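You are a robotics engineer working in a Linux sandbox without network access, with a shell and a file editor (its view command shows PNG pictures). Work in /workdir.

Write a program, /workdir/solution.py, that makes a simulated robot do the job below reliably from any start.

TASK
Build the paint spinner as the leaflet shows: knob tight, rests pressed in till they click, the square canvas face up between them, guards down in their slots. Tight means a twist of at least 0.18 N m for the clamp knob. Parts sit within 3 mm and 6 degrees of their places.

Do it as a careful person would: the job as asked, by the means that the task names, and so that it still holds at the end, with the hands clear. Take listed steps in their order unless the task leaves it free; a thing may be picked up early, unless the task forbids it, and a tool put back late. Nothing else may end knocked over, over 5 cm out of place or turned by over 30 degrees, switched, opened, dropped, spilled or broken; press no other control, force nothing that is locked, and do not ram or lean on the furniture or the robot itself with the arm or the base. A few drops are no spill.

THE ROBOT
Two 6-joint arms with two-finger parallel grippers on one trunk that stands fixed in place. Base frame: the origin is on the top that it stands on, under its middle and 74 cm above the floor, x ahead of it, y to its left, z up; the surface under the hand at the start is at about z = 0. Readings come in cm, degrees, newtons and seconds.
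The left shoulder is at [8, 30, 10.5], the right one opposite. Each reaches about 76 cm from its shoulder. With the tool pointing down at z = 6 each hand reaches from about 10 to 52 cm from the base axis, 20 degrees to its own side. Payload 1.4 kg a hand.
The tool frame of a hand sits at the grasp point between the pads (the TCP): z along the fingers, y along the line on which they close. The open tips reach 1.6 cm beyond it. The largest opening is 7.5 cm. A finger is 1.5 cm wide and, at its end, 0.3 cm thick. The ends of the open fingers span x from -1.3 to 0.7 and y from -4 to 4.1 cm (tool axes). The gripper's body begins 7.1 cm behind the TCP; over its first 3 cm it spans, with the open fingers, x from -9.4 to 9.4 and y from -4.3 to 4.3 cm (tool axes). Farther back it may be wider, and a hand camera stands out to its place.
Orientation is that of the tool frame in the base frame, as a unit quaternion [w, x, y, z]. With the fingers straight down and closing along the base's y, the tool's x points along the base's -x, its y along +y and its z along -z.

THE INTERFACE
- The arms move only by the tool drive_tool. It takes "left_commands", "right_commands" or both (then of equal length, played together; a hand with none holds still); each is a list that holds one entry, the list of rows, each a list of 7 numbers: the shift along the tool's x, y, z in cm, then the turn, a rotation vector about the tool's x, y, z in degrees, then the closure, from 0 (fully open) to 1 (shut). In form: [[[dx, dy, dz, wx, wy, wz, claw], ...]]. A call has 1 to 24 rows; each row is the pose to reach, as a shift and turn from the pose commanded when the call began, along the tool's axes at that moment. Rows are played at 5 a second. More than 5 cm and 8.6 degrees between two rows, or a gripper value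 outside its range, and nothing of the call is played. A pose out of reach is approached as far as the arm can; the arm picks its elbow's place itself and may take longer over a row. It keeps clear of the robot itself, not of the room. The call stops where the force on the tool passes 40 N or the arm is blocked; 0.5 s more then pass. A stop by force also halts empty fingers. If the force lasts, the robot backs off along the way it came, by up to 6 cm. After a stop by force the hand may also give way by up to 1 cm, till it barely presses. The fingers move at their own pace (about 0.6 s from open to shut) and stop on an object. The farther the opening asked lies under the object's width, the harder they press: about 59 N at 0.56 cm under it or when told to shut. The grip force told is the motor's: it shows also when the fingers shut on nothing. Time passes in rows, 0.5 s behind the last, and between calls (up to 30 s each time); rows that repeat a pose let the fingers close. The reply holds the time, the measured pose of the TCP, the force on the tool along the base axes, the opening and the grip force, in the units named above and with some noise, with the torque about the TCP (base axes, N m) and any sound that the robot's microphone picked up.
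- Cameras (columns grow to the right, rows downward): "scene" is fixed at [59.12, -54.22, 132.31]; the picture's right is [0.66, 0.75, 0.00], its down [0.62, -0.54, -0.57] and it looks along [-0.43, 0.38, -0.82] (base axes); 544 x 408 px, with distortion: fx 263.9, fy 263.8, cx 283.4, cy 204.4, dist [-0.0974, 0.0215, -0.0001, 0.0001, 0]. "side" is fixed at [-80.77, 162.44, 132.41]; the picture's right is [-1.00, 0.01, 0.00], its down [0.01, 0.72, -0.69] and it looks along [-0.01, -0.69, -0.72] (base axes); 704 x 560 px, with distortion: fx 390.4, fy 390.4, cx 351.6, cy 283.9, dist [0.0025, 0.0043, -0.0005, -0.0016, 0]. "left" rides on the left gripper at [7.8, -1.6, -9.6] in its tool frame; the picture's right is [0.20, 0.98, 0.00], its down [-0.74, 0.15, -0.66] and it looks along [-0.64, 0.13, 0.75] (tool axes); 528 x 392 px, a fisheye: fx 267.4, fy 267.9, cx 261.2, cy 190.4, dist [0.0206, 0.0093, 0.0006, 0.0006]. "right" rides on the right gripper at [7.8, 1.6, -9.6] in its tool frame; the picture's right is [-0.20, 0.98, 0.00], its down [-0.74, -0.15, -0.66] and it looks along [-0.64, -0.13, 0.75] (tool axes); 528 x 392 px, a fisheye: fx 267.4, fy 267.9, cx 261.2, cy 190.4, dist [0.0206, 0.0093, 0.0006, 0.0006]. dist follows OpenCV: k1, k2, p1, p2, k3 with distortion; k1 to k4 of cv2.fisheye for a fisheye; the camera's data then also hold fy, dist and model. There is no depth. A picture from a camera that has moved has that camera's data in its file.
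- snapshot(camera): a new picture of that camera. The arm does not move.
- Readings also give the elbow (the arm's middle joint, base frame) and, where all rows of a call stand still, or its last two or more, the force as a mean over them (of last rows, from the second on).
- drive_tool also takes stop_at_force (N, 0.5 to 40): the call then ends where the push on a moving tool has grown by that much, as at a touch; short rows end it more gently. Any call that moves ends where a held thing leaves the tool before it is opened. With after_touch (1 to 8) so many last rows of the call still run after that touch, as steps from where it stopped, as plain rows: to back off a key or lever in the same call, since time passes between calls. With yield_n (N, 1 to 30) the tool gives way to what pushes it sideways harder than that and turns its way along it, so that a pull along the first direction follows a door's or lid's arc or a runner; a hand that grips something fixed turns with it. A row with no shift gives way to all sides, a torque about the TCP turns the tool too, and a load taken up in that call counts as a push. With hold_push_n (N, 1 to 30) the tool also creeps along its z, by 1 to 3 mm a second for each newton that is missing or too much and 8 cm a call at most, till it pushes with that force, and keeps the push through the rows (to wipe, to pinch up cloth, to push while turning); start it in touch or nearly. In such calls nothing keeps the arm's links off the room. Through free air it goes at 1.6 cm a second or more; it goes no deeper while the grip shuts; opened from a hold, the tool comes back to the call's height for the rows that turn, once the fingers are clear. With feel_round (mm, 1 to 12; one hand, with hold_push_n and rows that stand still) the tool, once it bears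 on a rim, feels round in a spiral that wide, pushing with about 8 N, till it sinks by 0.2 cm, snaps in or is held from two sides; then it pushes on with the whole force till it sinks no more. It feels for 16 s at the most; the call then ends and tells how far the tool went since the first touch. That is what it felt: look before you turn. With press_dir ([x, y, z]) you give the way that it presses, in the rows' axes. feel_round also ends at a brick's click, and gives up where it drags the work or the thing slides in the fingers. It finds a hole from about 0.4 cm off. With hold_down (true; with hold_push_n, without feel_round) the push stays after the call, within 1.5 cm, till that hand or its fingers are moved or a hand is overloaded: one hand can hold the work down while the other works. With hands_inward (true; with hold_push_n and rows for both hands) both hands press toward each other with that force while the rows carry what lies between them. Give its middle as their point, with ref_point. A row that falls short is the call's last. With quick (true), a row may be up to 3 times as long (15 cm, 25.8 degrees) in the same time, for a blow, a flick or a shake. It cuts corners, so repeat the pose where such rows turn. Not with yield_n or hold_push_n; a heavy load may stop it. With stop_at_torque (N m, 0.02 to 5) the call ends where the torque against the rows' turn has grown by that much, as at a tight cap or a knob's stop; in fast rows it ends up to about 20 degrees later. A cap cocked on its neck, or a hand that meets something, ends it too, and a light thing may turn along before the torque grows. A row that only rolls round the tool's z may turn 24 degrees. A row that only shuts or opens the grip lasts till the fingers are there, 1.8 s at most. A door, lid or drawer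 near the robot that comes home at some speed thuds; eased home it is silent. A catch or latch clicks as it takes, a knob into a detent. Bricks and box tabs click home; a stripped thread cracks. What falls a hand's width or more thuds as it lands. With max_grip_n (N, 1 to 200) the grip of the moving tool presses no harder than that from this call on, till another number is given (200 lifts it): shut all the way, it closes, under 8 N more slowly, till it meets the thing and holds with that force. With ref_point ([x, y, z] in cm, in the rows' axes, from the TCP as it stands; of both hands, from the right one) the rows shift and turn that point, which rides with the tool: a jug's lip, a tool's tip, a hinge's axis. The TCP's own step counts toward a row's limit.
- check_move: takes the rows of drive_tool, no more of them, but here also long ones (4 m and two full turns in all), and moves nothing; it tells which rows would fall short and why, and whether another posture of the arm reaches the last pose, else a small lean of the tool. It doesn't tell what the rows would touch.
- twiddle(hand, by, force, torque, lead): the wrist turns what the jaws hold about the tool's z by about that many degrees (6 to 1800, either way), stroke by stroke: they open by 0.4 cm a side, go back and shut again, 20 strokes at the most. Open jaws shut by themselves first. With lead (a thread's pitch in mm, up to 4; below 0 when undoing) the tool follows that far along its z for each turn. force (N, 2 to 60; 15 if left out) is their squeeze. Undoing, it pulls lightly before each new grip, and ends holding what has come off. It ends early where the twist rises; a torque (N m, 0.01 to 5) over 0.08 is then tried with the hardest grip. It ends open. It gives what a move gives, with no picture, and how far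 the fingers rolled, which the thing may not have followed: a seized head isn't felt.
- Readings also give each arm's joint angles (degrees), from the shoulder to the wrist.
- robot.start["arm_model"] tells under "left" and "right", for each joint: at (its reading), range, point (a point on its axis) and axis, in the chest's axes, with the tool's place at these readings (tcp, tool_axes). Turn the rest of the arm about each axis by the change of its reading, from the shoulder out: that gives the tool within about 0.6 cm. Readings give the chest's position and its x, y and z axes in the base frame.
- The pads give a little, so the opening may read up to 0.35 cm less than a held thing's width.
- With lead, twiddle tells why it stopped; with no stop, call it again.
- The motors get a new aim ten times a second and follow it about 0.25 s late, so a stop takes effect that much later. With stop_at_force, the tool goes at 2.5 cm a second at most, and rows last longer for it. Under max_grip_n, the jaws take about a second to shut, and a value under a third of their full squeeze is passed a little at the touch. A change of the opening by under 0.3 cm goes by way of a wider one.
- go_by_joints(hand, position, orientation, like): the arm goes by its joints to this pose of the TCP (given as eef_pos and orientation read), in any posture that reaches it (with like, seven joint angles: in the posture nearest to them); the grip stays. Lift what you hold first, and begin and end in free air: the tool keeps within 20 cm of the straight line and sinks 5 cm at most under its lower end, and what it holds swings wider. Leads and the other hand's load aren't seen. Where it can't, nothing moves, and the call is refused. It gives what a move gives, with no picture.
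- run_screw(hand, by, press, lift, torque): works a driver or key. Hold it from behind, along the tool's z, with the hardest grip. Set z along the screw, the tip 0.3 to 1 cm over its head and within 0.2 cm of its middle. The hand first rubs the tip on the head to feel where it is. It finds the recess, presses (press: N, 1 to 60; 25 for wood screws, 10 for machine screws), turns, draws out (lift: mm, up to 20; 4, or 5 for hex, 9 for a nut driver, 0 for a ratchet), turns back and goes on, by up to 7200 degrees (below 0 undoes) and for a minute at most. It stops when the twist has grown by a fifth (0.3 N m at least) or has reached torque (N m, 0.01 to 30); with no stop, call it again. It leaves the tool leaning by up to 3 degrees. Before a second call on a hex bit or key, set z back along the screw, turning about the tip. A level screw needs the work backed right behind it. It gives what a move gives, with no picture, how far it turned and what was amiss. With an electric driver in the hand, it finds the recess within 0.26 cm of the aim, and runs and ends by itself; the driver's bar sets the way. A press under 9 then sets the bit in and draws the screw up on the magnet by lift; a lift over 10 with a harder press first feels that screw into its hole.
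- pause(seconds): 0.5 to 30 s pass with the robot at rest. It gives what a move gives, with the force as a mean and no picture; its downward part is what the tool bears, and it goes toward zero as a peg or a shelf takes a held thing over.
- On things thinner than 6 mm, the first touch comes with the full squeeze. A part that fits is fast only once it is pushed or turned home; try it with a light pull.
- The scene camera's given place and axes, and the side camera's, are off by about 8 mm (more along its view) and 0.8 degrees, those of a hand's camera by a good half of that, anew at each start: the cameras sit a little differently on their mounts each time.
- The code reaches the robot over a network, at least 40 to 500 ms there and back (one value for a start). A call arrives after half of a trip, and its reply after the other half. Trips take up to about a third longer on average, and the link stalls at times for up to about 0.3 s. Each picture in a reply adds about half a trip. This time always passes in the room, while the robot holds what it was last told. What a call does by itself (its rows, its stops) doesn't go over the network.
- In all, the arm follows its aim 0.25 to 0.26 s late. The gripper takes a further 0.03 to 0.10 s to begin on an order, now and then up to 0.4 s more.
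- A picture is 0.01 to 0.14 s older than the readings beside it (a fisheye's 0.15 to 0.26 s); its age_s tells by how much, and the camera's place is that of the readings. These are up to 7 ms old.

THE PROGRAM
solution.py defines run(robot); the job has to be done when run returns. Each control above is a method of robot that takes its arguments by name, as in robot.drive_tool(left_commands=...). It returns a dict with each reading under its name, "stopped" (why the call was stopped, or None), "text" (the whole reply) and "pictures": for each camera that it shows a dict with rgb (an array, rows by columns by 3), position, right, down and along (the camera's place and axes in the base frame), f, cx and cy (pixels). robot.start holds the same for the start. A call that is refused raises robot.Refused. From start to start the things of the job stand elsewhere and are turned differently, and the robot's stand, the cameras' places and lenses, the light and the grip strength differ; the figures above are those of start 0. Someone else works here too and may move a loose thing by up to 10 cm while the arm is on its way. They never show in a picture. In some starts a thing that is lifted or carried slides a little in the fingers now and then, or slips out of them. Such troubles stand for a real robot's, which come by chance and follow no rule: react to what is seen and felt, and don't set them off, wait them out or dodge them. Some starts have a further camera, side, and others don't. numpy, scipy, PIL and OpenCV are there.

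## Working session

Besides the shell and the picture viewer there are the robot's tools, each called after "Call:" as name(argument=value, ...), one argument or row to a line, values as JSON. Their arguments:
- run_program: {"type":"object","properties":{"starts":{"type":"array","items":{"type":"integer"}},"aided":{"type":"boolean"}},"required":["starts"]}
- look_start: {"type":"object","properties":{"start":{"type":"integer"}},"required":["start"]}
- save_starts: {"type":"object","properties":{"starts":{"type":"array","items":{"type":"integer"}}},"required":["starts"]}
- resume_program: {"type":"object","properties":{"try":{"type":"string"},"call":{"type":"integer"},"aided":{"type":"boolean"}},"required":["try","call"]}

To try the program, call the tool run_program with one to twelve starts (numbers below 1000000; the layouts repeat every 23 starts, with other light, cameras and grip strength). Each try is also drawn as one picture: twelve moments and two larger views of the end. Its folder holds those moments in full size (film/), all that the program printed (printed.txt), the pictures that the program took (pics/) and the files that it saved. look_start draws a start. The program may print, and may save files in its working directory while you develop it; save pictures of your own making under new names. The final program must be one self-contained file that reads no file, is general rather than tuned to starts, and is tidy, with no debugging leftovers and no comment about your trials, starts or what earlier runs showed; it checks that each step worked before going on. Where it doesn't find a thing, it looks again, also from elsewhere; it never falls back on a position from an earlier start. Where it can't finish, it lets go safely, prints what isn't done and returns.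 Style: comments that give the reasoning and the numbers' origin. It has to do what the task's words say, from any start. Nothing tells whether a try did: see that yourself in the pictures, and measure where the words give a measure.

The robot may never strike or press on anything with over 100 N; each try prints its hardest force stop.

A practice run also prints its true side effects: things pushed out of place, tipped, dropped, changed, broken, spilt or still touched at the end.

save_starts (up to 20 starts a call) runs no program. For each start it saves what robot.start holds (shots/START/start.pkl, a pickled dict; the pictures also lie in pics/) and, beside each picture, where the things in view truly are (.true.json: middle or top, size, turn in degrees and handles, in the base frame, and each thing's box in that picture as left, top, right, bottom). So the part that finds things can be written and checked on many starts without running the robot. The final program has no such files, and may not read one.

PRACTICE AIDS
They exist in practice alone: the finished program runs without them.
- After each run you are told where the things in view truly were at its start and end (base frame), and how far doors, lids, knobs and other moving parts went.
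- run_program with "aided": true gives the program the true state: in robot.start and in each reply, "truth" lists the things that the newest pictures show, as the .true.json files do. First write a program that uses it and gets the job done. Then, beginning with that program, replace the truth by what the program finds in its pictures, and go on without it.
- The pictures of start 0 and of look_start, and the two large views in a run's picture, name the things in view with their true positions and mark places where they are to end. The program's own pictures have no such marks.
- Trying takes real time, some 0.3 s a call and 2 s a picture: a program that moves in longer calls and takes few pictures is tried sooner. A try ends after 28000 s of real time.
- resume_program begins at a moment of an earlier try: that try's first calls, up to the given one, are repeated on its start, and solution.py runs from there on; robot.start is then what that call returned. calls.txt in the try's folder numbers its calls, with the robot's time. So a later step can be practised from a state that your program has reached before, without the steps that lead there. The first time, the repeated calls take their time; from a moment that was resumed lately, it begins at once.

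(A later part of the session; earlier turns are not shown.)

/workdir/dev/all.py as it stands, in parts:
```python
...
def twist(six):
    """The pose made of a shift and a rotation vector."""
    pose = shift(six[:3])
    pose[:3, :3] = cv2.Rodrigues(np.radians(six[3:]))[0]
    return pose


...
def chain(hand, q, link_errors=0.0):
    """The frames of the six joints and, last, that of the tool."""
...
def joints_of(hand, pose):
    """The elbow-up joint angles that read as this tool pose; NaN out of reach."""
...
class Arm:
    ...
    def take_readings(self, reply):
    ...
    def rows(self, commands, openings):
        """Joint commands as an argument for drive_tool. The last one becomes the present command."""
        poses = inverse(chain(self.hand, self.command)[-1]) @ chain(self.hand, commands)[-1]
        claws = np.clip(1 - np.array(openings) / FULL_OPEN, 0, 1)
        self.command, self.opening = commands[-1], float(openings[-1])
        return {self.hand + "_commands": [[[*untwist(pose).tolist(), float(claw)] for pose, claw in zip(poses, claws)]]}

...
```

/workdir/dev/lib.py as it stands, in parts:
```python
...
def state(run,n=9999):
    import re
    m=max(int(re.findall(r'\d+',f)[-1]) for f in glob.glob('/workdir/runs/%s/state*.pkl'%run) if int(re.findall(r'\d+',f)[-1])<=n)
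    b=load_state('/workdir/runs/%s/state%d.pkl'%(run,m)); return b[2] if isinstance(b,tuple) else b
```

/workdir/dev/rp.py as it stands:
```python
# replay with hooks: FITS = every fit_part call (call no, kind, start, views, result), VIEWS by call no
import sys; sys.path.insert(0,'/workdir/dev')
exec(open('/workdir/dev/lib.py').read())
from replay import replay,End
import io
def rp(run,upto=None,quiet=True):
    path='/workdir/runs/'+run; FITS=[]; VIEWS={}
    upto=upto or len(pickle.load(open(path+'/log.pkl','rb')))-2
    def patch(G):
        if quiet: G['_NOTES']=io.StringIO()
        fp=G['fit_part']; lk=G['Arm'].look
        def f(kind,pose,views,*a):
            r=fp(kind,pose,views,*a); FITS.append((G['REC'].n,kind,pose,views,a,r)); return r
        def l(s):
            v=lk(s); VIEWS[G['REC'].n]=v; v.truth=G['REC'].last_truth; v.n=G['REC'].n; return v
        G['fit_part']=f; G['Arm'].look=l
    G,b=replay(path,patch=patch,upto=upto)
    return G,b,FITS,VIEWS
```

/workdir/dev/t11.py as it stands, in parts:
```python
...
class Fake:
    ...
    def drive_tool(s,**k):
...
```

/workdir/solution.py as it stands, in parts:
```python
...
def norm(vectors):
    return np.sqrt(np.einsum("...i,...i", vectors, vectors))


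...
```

```bash
cd /workdir/dev; cat > t35.py <<'E'
from lib import *
run=sys.argv[1]
L=pickle.load(open('/workdir/runs/%s/log.pkl'%run,'rb'))
for a,z in eval(sys.argv[2]):
  for i in range(a,z):
    n,k,r=L[i]
    if n=='drive_tool':
        print(i,''.join(x[0] for x in k if 'commands' in x),[x for x in k if 'commands' not in x][:2],'L',r['left_eef_pos'],np.round(r.get('left_mean force',r['left_wrist_force'])),'R',r['right_eef_pos'],np.round(r.get('right_mean force',r['right_wrist_force'])),np.round(k['left_commands'][0][-1][:6],1) if 'left_commands' in k else '',(r['stopped'] or '')[-30:])
  print()
E
python3 t35.py 025_start94 '[(571,583),(626,648)]'
```

```text
571 r [] L [31.78, -22.0, 8.81] [-1.  1.  3.] R [40.05, -33.94, 10.59] [ 0. -0. -0.]  
572 r [] L [31.78, -22.0, 8.8] [-1.  0.  2.] R [40.1, -33.81, 10.49] [ 2. -1.  2.]  
573 lr [] L [31.81, -21.97, 8.77] [-3.  6.  3.] R [40.06, -33.89, 10.26] [-3.  0.  5.] [ 1.   0.1  0.3 -0.7  2.2 -0.2] 
574 r ['hold_push_n', 'feel_round'] L [31.8, -22.03, 8.91] [-3.  5.  4.] R [39.94, -33.93, 9.73] [-0.  0.  8.]  d pose is now the measured one
575 lr [] L [31.82, -21.95, 8.68] [-1. -0. 11.] R [39.94, -33.92, 9.64] [1. 0. 8.] [ 1.4  0.2  0.7 -0.4  2.7  0.2] 
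576 lr [] L [31.71, -21.91, 8.36] [-3.  5. 19.] R [39.92, -33.87, 9.34] [ 2. -0. 13.] [ 1.4  0.2  0.7 -0.4  2.7  0.2] 
577 lr [] L [31.71, -21.95, 9.45] [ 1. -1. -3.] R [39.86, -33.72, 9.96] [ 0.  0. -1.] [-4.3 -0.6 -2.7  1.4 -8.7 -0.6] 
578 r [] L [31.74, -21.99, 9.53] [-1.  2. -3.] R [39.87, -33.68, 10.12] [ 1. -1. -2.]  
579 r ['max_grip_n'] L [31.74, -22.0, 9.55] [-0.  2. -4.] R [39.77, -33.72, 10.22] [ 1. -0. -1.]  
580 r [] L [31.74, -22.0, 9.58] [-0.  1. -3.] R [39.51, -33.75, 13.48] [-1.  0. -2.]  
581 l [] L [31.71, -22.07, 10.18] [-2.  5. -5.] R [39.5, -33.75, 13.51] [-0.  0. -1.] [-0.3 -0.1 -0.4  0.3 -0.3  0.1] 
582 l ['max_grip_n'] L [31.92, -22.49, 10.51] [ 0. -1. -1.] R [39.5, -33.75, 13.52] [-1. -0. -2.] [0. 0. 0. 0. 0. 0.] 

626 r [] L [31.87, -21.54, 9.09] [ 1. -1. -0.] R [39.41, -33.92, 10.83] [-2.  0. -1.]  
627 r [] L [31.86, -21.55, 9.09] [ 2. -2. -0.] R [39.18, -34.0, 10.4] [ 4. -0.  3.]  
628 lr [] L [31.8, -21.64, 9.03] [-3.  6.  1.] R [39.21, -34.03, 10.16] [ 2. -1.  9.] [ 0.5 -0.   0.5  0.1  1.3 -0.4] 
629 r ['hold_push_n', 'feel_round'] L [31.82, -21.79, 9.07] [ 0. -1.  5.] R [39.25, -34.06, 10.14] [0. 0. 8.]  
630 lr [] L [31.83, -21.87, 9.87] [-2.  5. -5.] R [39.24, -34.15, 10.4] [ 1. -0.  1.] [-1.7 -0.2 -0.9  0.4 -3.3 -0.1] 
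631 r [] L [31.83, -21.87, 9.89] [-1.  4. -4.] R [39.22, -33.87, 13.12] [-2.  0. -2.]  
633 r [] L [31.83, -21.88, 9.9] [-2.  3. -4.] R [39.38, -34.15, 10.98] [-0. -0.  1.]  
634 r [] L [31.83, -21.89, 9.91] [-1.  2. -3.] R [39.56, -34.07, 10.96] [-3. -0. -1.]  
635 r [] L [31.84, -21.89, 9.91] [-1.  2. -3.] R [39.18, -33.94, 10.85] [ 2. -0.  0.]  
636 r [] L [31.84, -21.89, 9.91] [-1.  2. -3.] R [39.49, -34.04, 10.92] [ 0. -0. -0.]  
637 r [] L [31.84, -21.89, 9.92] [-1.  2. -3.] R [39.22, -34.03, 10.93] [-4.  0. -2.]  
639 r [] L [31.84, -21.9, 9.92] [-1.  1. -3.] R [39.33, -33.83, 10.83] [ 4. -1.  1.]  
640 r [] L [31.84, -21.9, 9.92] [-0.  1. -3.] R [39.2, -33.9, 10.82] [ 2. -1.  0.]  
641 r [] L [31.84, -21.9, 9.92] [-1.  1. -2.] R [39.27, -33.9, 10.75] [ 2. -0.  1.]  
642 r [] L [31.84, -21.89, 9.91] [-1.  1. -2.] R [39.2, -33.96, 10.41] [ 1. -0.  0.]  
643 lr [] L [31.89, -21.93, 9.17] [ 0. -1.  7.] R [39.33, -34.03, 10.11] [-4.  0. -0.] [ 1.7  0.2  0.8 -0.4  3.3  0.1] 
644 r ['hold_push_n', 'feel_round'] L [31.94, -21.94, 9.18] [-0. -1.  6.] R [39.34, -33.99, 10.03] [-0.  0.  8.]  
645 lr [] L [31.82, -21.89, 9.62] [ 1. -2. -2.] R [39.3, -34.0, 10.19] [ 2. -0. -0.] [-1.7 -0.2 -0.9  0.4 -3.3 -0.1] 
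646 r [] L [31.82, -21.89, 9.62] [ 3. -6. -0.] R [39.18, -33.81, 13.23] [ 0. -0. -2.]  
```

```bash
cd /workdir/dev
cat > t36.py <<'E'
from lib import *
for run in sys.argv[1:]:
    L=pickle.load(open('/workdir/runs/%s/log.pkl'%run,'rb')); b=state(run,200)
    for arm in b.arms:
        h=arm.hand; D=[]; last=None; pq=None
        for i,(n,k,r) in enumerate(L):
            if n!='drive_tool' or h+'_commands' not in k or 'refused' in r: continue
            arm.take_readings(r); rows=k[h+'_commands'][0]
            if pq is not None:
                dc=joints_of(h,chain(h,pq)[-1]@twist(np.array(rows[-1][:6])))-pq; dq=arm.q-pq
                if len(rows)==5 and len(k)==1 and last is not None and np.abs(dc).max()<3.5: D.append((dc,dq,last[0],last[1]))
                last=(dc,dq) if len(rows)==5 and len(k)==1 else None
            pq=arm.q
        if len(D)<8: continue
        D=np.array(D); out=''
        for j in range(5):
            dc,dq,lc,lq=D[:,:,j].T; rev=(dc*lc<0)&(np.abs(dc)>.2)&(lq*np.sign(lc)>.12); same=(dc*lc>0)&(np.abs(dc)>.1)&(lq*np.sign(lc)>.12)
            f=((dc-dq)*np.sign(dc))[rev]/2; s=((dc-dq)*np.sign(dc))[same]
            out+=' | J%d n%d f%.2f+-%.2f same n%d %.2f+-%.2f'%(j+1,rev.sum(),np.median(f) if len(f) else 0,f.std() if len(f) else 0,same.sum(),np.median(s) if len(s) else 0,s.std() if len(s) else 0) if j>2 or len(f)>2 else ''
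        print(run,h[0],out)
E
python3 t36.py 025_start{92,94,95,99,102,103,104,107}
```

```text
025_start92 l  | J4 n2 f0.23+-0.04 same n5 -0.23+-0.59 | J5 n0 f0.00+-0.00 same n0 0.00+-0.00
025_start92 r  | J3 n3 f-0.08+-0.04 same n0 0.00+-0.00 | J4 n22 f0.41+-0.12 same n2 -0.02+-0.23 | J5 n17 f0.44+-0.11 same n6 -0.05+-0.10
025_start94 r  | J4 n24 f0.37+-0.11 same n1 -0.25+-0.00 | J5 n14 f0.42+-0.08 same n8 0.01+-0.29
025_start95 r  | J3 n4 f-0.22+-0.08 same n1 0.50+-0.00 | J4 n18 f0.37+-0.15 same n3 -0.10+-0.31 | J5 n18 f0.41+-0.07 same n1 -0.26+-0.00
025_start99 r  | J4 n24 f0.40+-0.15 same n2 0.10+-0.00 | J5 n8 f0.43+-0.02 same n4 0.01+-0.17
025_start102 l  | J4 n3 f0.47+-0.03 same n2 -0.41+-0.08 | J5 n4 f0.49+-0.12 same n0 0.00+-0.00
025_start102 r  | J4 n8 f0.51+-0.18 same n3 -0.15+-0.13 | J5 n20 f0.40+-0.08 same n2 0.13+-0.06
025_start103 r  | J4 n40 f0.38+-0.13 same n2 0.30+-0.07 | J5 n21 f0.36+-0.07 same n2 -0.00+-0.16
025_start104 l  | J4 n8 f0.48+-0.12 same n3 -0.01+-0.21 | J5 n9 f0.42+-0.07 same n4 0.28+-0.39
025_start104 r  | J3 n4 f-0.32+-0.15 same n0 0.00+-0.00 | J4 n14 f0.44+-0.19 same n2 0.24+-0.11 | J5 n10 f0.40+-0.07 same n6 -0.09+-0.20
025_start107 l  | J4 n12 f0.51+-0.19 same n3 -0.54+-0.17 | J5 n8 f0.46+-0.12 same n3 -0.09+-0.17
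025_start107 r  | J4 n26 f0.32+-0.13 same n2 -0.04+-0.16 | J5 n14 f0.44+-0.09 same n4 0.16+-0.17
```

```bash
cd /workdir/dev; cat > t37.py <<'E'
from lib import *
run=sys.argv[1]; L=pickle.load(open('/workdir/runs/%s/log.pkl'%run,'rb')); b=state(run,200); arm=b.right; h='right'; pq=None
for a,z in eval(sys.argv[2]):
  pq=None
  for i in range(a,z):
    n,k,r=L[i]
    if n!='drive_tool' or h+'_commands' not in k: continue
    arm.take_readings(r); rows=k[h+'_commands'][0]
    if pq is not None: print(i,len(rows),joints_of(h,chain(h,pq)[-1]@twist(np.array(rows[-1][:6])))-pq,arm.q-pq,r['right_eef_pos'])
    pq=arm.q
E
python3 t37.py 025_start94 '[(630,643),(650,657)]'; python3 t37.py 025_start107 '[(500,517)]'
```

```text
631 9 [ 0.22  0.38 -6.8   6.87  0.07  0.57] [ 0.47  0.02 -6.21  6.27  0.01  0.1 ] [39.22, -33.87, 13.12]
633 9 [ 0.12  0.77  4.32 -5.2   1.14  0.52] [ 0.09  0.54  4.16 -4.48  1.16  0.11] [39.38, -34.15, 10.98]
634 5 [-0.    0.01 -0.01  0.02 -1.44 -0.  ] [-0.04  0.36 -0.42  0.01 -0.38  0.29] [39.56, -34.07, 10.96]
635 5 [-0.    0.   -0.    1.26 -0.17  0.02] [-0.1   0.08  0.2   0.71 -0.5   0.  ] [39.18, -33.94, 10.85]
636 5 [ 0.   -0.    0.   -1.34  0.89 -0.01] [-0.04  0.08 -0.29 -0.47  0.12 -0.  ] [39.49, -34.04, 10.92]
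637 5 [-0.    0.    0.    1.1   0.01 -0.  ] [ 0.03  0.02 -0.02  0.67  0.18  0.1 ] [39.22, -34.03, 10.93]
639 7 [ 0.31 -1.53  1.97 -2.96  0.48  0.83] [ 0.48 -1.31  1.86 -2.13  0.41  0.7 ] [39.33, -33.83, 10.83]
640 5 [-0.   -0.    0.    0.77  0.21 -0.  ] [ 0.02 -0.26  0.35 -0.09  0.39  0.2 ] [39.2, -33.9, 10.82]
641 5 [ 0.    0.   -0.   -0.76 -0.66 -0.  ] [-0.09 -0.34  0.59 -0.78 -0.2   0.  ] [39.27, -33.9, 10.75]
642 6 [ 0.02 -0.04  1.02 -0.98  0.02  0.02] [-0.11  0.09  0.67 -0.53  0.   -0.  ] [39.2, -33.96, 10.41]
652 7 [-0.37 -1.03  1.17 -2.   -1.09  1.38] [-0.54 -0.5   0.71 -0.8  -0.38  0.8 ] [39.4, -33.97, 10.83]
653 5 [-0.    0.   -0.    0.46 -0.33  0.  ] [ 0.14 -0.39  0.53 -0.07 -0.02  0.21] [39.2, -33.84, 10.82]
654 5 [ 0.    0.   -0.   -0.75 -0.01 -0.01] [-0.03  0.01 -0.23 -0.34 -0.18 -0.01] [39.46, -33.84, 10.9]
655 5 [-0.   -0.    0.    1.04  0.01  0.01] [ 0.04 -0.06  0.03  0.29 -0.02  0.  ] [39.33, -33.79, 10.92]
656 5 [ 0.   -0.    0.   -0.66  1.05 -0.01] [-0.22 -0.04  0.01 -0.06  0.11 -0.  ] [39.32, -33.95, 10.94]
502 2 [ 0. -0.  0. -0.  0.  0.] [ 0.01  0.02  0.05 -0.07  0.09  0.  ] [23.37, -38.56, 3.07]
503 7 [-0.12 -2.24 -6.19  8.6  -0.03 -0.12] [ 0.1  -2.3  -5.68  7.73  0.1   0.1 ] [23.36, -38.54, 6.11]
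504 18 [ 45.83  43.42 -59.29  15.4  -13.94 -42.64] [ 46.07  43.33 -58.93  15.15 -12.98 -41.81] [42.63, -15.67, 13.07]
506 8 [-0.22  0.09  4.75 -4.74 -0.61 -0.06] [-0.27  0.33  4.28 -3.87 -0.81 -0.4 ] [42.56, -15.67, 10.97]
507 5 [ 0.   -0.    0.    1.03 -0.26  0.01] [ 0.05  0.03 -0.07  0.62 -0.38 -0.  ] [42.29, -15.63, 10.96]
508 5 [-0.    0.   -0.01 -1.17  1.12 -0.01] [-0.16  0.1  -0.22 -0.22  0.18 -0.3 ] [42.54, -15.72, 11.01]
509 5 [ 0.   -0.    0.    0.59 -1.25 -0.  ] [ 0.08 -0.11  0.3  -0.19 -0.19 -0.  ] [42.46, -15.64, 10.95]
511 7 [-0.01  0.43 -0.51 -0.66  1.35  0.74] [ 0.07  0.5  -0.71 -0.01  0.47  0.11] [42.77, -15.6, 10.96]
512 5 [-0.    0.    0.    1.16  0.13 -0.01] [-0.12 -0.06  0.24  0.01  0.01 -0.  ] [42.7, -15.72, 10.88]
513 5 [-0.    0.   -0.    0.09 -0.82 -0.  ] [ 0.13 -0.   -0.01  0.19 -0.07  0.09] [42.59, -15.65, 10.88]
514 5 [ 0.   -0.    0.   -0.62  0.92 -0.  ] [-0.    0.16 -0.32  0.01  0.3   0.  ] [42.74, -15.69, 10.93]
515 5 [-0.   0.  -0.   0.7  0.  -0. ] [-0.07 -0.03  0.2   0.12 -0.01  0.  ] [42.62, -15.78, 10.85]
516 6 [ 0.22  0.15  1.14 -1.85  0.03  0.37] [ 0.04  0.1   0.88 -0.92 -0.22  0.1 ] [42.6, -15.68, 10.4]
```

```bash
cd /workdir/dev; cp ../solution.py sol_025.py; cat replay.py | head -50; cat > t38.py <<'E'
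from rp import *
G,b,F,V=rp('025_start113',299)
pickle.dump(None,open('/tmp/done113','wb'))
import types
class P(pickle.Pickler):
    def persistent_id(s,o):
        if type(o).__name__=='Rec': return 'REC'
        if type(o).__name__ in('Kind','Sheet'): return [k for k,v in G.items() if v is o][0]
        if isinstance(o,type) and G.get(o.__name__) is o: return o.__name__
b.sightings={}
P(open('/tmp/s113.pkl','wb')).dump((299,{},b,()))
E
(nohup python3 t38.py > t38.out 2>&1 &) ; sleep 3
python3 - <<'E'
import pickle
L=pickle.load(open('/workdir/runs/025_start95/log.pkl','rb')); print(L[455][1])
E
sed -n '452,457p' ../runs/025_start95/calls.txt | cut -c1-120
cat > x/feel.py <<'E'
import numpy as np
from scipy.spatial.transform import Rotation
SIZE,WANT=10,None
def off(r):
    T=r['truth']; tip=np.array(r['right_eef_pos'])
    R=[t for t in T if t['name']=='canvas rest' and np.linalg.norm(np.array(t['centre'])-tip)<5][0]; A=[t for t in T if 'spinner arm' in t['name']]
    u=lambda a: np.array([np.cos(np.radians(a['yaw'])),np.sin(np.radians(a['yaw']))])
    p,e,a=min([(np.array(a['centre'][:2])+s*6.96*u(a),s*u(a),a) for a in A for s in (1,-1)],key=lambda x:np.linalg.norm(x[0]-R['centre'][:2]))
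    return R['centre'][:2]-p,np.array([e,[-e[1],e[0]]]),R['foot_top_z'][0],a['tilt'],a['yaw']
def run(robot):
    r=robot.start
    def go(d,n=3,**k):
        nonlocal r
        M=Rotation.from_quat(np.roll(r['right_orientation'],-1)).as_matrix().T; t=r['time']
        if k: k['press_dir']=(M@[0,0,-1]).tolist()
        r=robot.drive_tool(right_commands=[[[*(M@d*min(1,(i+1)/n)).tolist(),0,0,0,1] for i in range(n+1)]],**k); o=off(r)
        print((o[1]@o[0]).round(2),o[2:],np.round(r['right_wrist_force']),round(r['time']-t,1),(r['stopped'] or '')[:70],'snap' in r['text'],[l[-22:] for l in r['text'].split('\n') if 'first touch' in l])
    if WANT is not None:
        go([0,0,1.6])
        for _ in range(2): o=off(r); go([*(o[1].T@WANT-o[0])*1.3,0])
        go([0,0,-1.6])
    go(np.zeros(3),1,hold_push_n=7,feel_round=SIZE)
E
cp x/feel.py ../solution.py
```

```text
import pickle,cv2,sys,numpy as np
class End(BaseException): pass
class Refused(Exception): pass
def dec(r):
    r=dict(r); r['pictures']={h:dict(p,rgb=cv2.imdecode(p['rgb'],1)) for h,p in r.get('pictures',{}).items()}; return r
class Replay:
    is_replay=True; Refused=Refused
    def __init__(s,path,upto=10**9):
        s.log=pickle.load(open(path+'/log.pkl','rb')); s.start=dec(s.log[0][2]); s.i=0; s.upto=upto
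    def __getattr__(s,n):
        def f(**k):
            s.i+=1
            if s.i>=len(s.log) or s.i>s.upto: raise End('end of log')
            m,kk,r=s.log[s.i]
            if m!=n: raise End(f'diverged at {s.i}: {m} logged, {n} asked')
            if 'refused' in r: raise Refused(r['refused'])
            return dec(r)
        return f
def replay(path,src=None,upto=10**9,patch=None):
    G={'__name__':'sol'}; f=src or path+'/solution.py'; exec(compile(open(f).read(),f,'exec'),G)
    if patch: patch(G)
    B=[]; init=G['Bench'].__init__
    def ini(s,*a): B.append(s); init(s,*a)
    G['Bench'].__init__=ini
    try: G['run'](Replay(path,upto))
    except (End,G['Trouble']) as e: print(e)
    return G,(B or [None])[0]
if __name__=='__main__': replay(*sys.argv[1:])
{'right_commands': [[[1.7763568394002505e-15, 0.0, -8.881784197001252e-16, 8.323201618490341e-16, 1.7327734808541089e-15, -3.2102564016506438e-15, 1.0], [1.7763568394002505e-15, 0.0, -8.881784197001252e-16, 8.323201618490341e-16, 1.7327734808541089e-15, -3.2102564016506438e-15, 1.0]]], 'hold_push_n': 7, 'feel_round': 4, 'press_dir': [0.44059686539191095, -0.05853618372162022, 0.8957945732153836]}
452 1036.3 s drive_tool
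453 1038.2 s drive_tool
454 1040.2 s drive_tool
455 1057.0 s drive_tool
456 1058.9 s drive_tool
457 1061.4 s drive_tool
```

```bash
cd /workdir && ls && cat dev/x/feel.py && wc -l dev/src/*.py && ls /tmp/s113.pkl; ps aux | grep python | head
```

```text
dev
pics
runs
shots
solution.py
start0
import numpy as np
from scipy.spatial.transform import Rotation
SIZE,WANT=10,None
def off(r):
    T=r['truth']; tip=np.array(r['right_eef_pos'])
    R=[t for t in T if t['name']=='canvas rest' and np.linalg.norm(np.array(t['centre'])-tip)<5][0]; A=[t for t in T if 'spinner arm' in t['name']]
    u=lambda a: np.array([np.cos(np.radians(a['yaw'])),np.sin(np.radians(a['yaw']))])
    p,e,a=min([(np.array(a['centre'][:2])+s*6.96*u(a),s*u(a),a) for a in A for s in (1,-1)],key=lambda x:np.linalg.norm(x[0]-R['centre'][:2]))
    return R['centre'][:2]-p,np.array([e,[-e[1],e[0]]]),R['foot_top_z'][0],a['tilt'],a['yaw']
def run(robot):
    r=robot.start
    def go(d,n=3,**k):
        nonlocal r
        M=Rotation.from_quat(np.roll(r['right_orientation'],-1)).as_matrix().T; t=r['time']
        if k: k['press_dir']=(M@[0,0,-1]).tolist()
        r=robot.drive_tool(right_commands=[[[*(M@d*min(1,(i+1)/n)).tolist(),0,0,0,1] for i in range(n+1)]],**k); o=off(r)
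        print((o[1]@o[0]).round(2),o[2:],np.round(r['right_wrist_force']),round(r['time']-t,1),(r['stopped'] or '')[:70],'snap' in r['text'],[l[-22:] for l in r['text'].split('\n') if 'first touch' in l])
    if WANT is not None:
        go([0,0,1.6])
        for _ in range(2): o=off(r); go([*(o[1].T@WANT-o[0])*1.3,0])
        go([0,0,-1.6])
    go(np.zeros(3),1,hold_push_n=7,feel_round=SIZE)
   229 dev/src/10_geom.py
   373 dev/src/20_arm.py
   276 dev/src/30_view.py
   289 dev/src/40_parts.py
   406 dev/src/50_bench.py
   466 dev/src/60_hands.py
   507 dev/src/70_build.py
  2546 total
agent    11817  0.0  0.0   4320  2656 ?        S    00:28   0:00 grep pythonls: cannot access '/tmp/s113.pkl': No such file or directory
```

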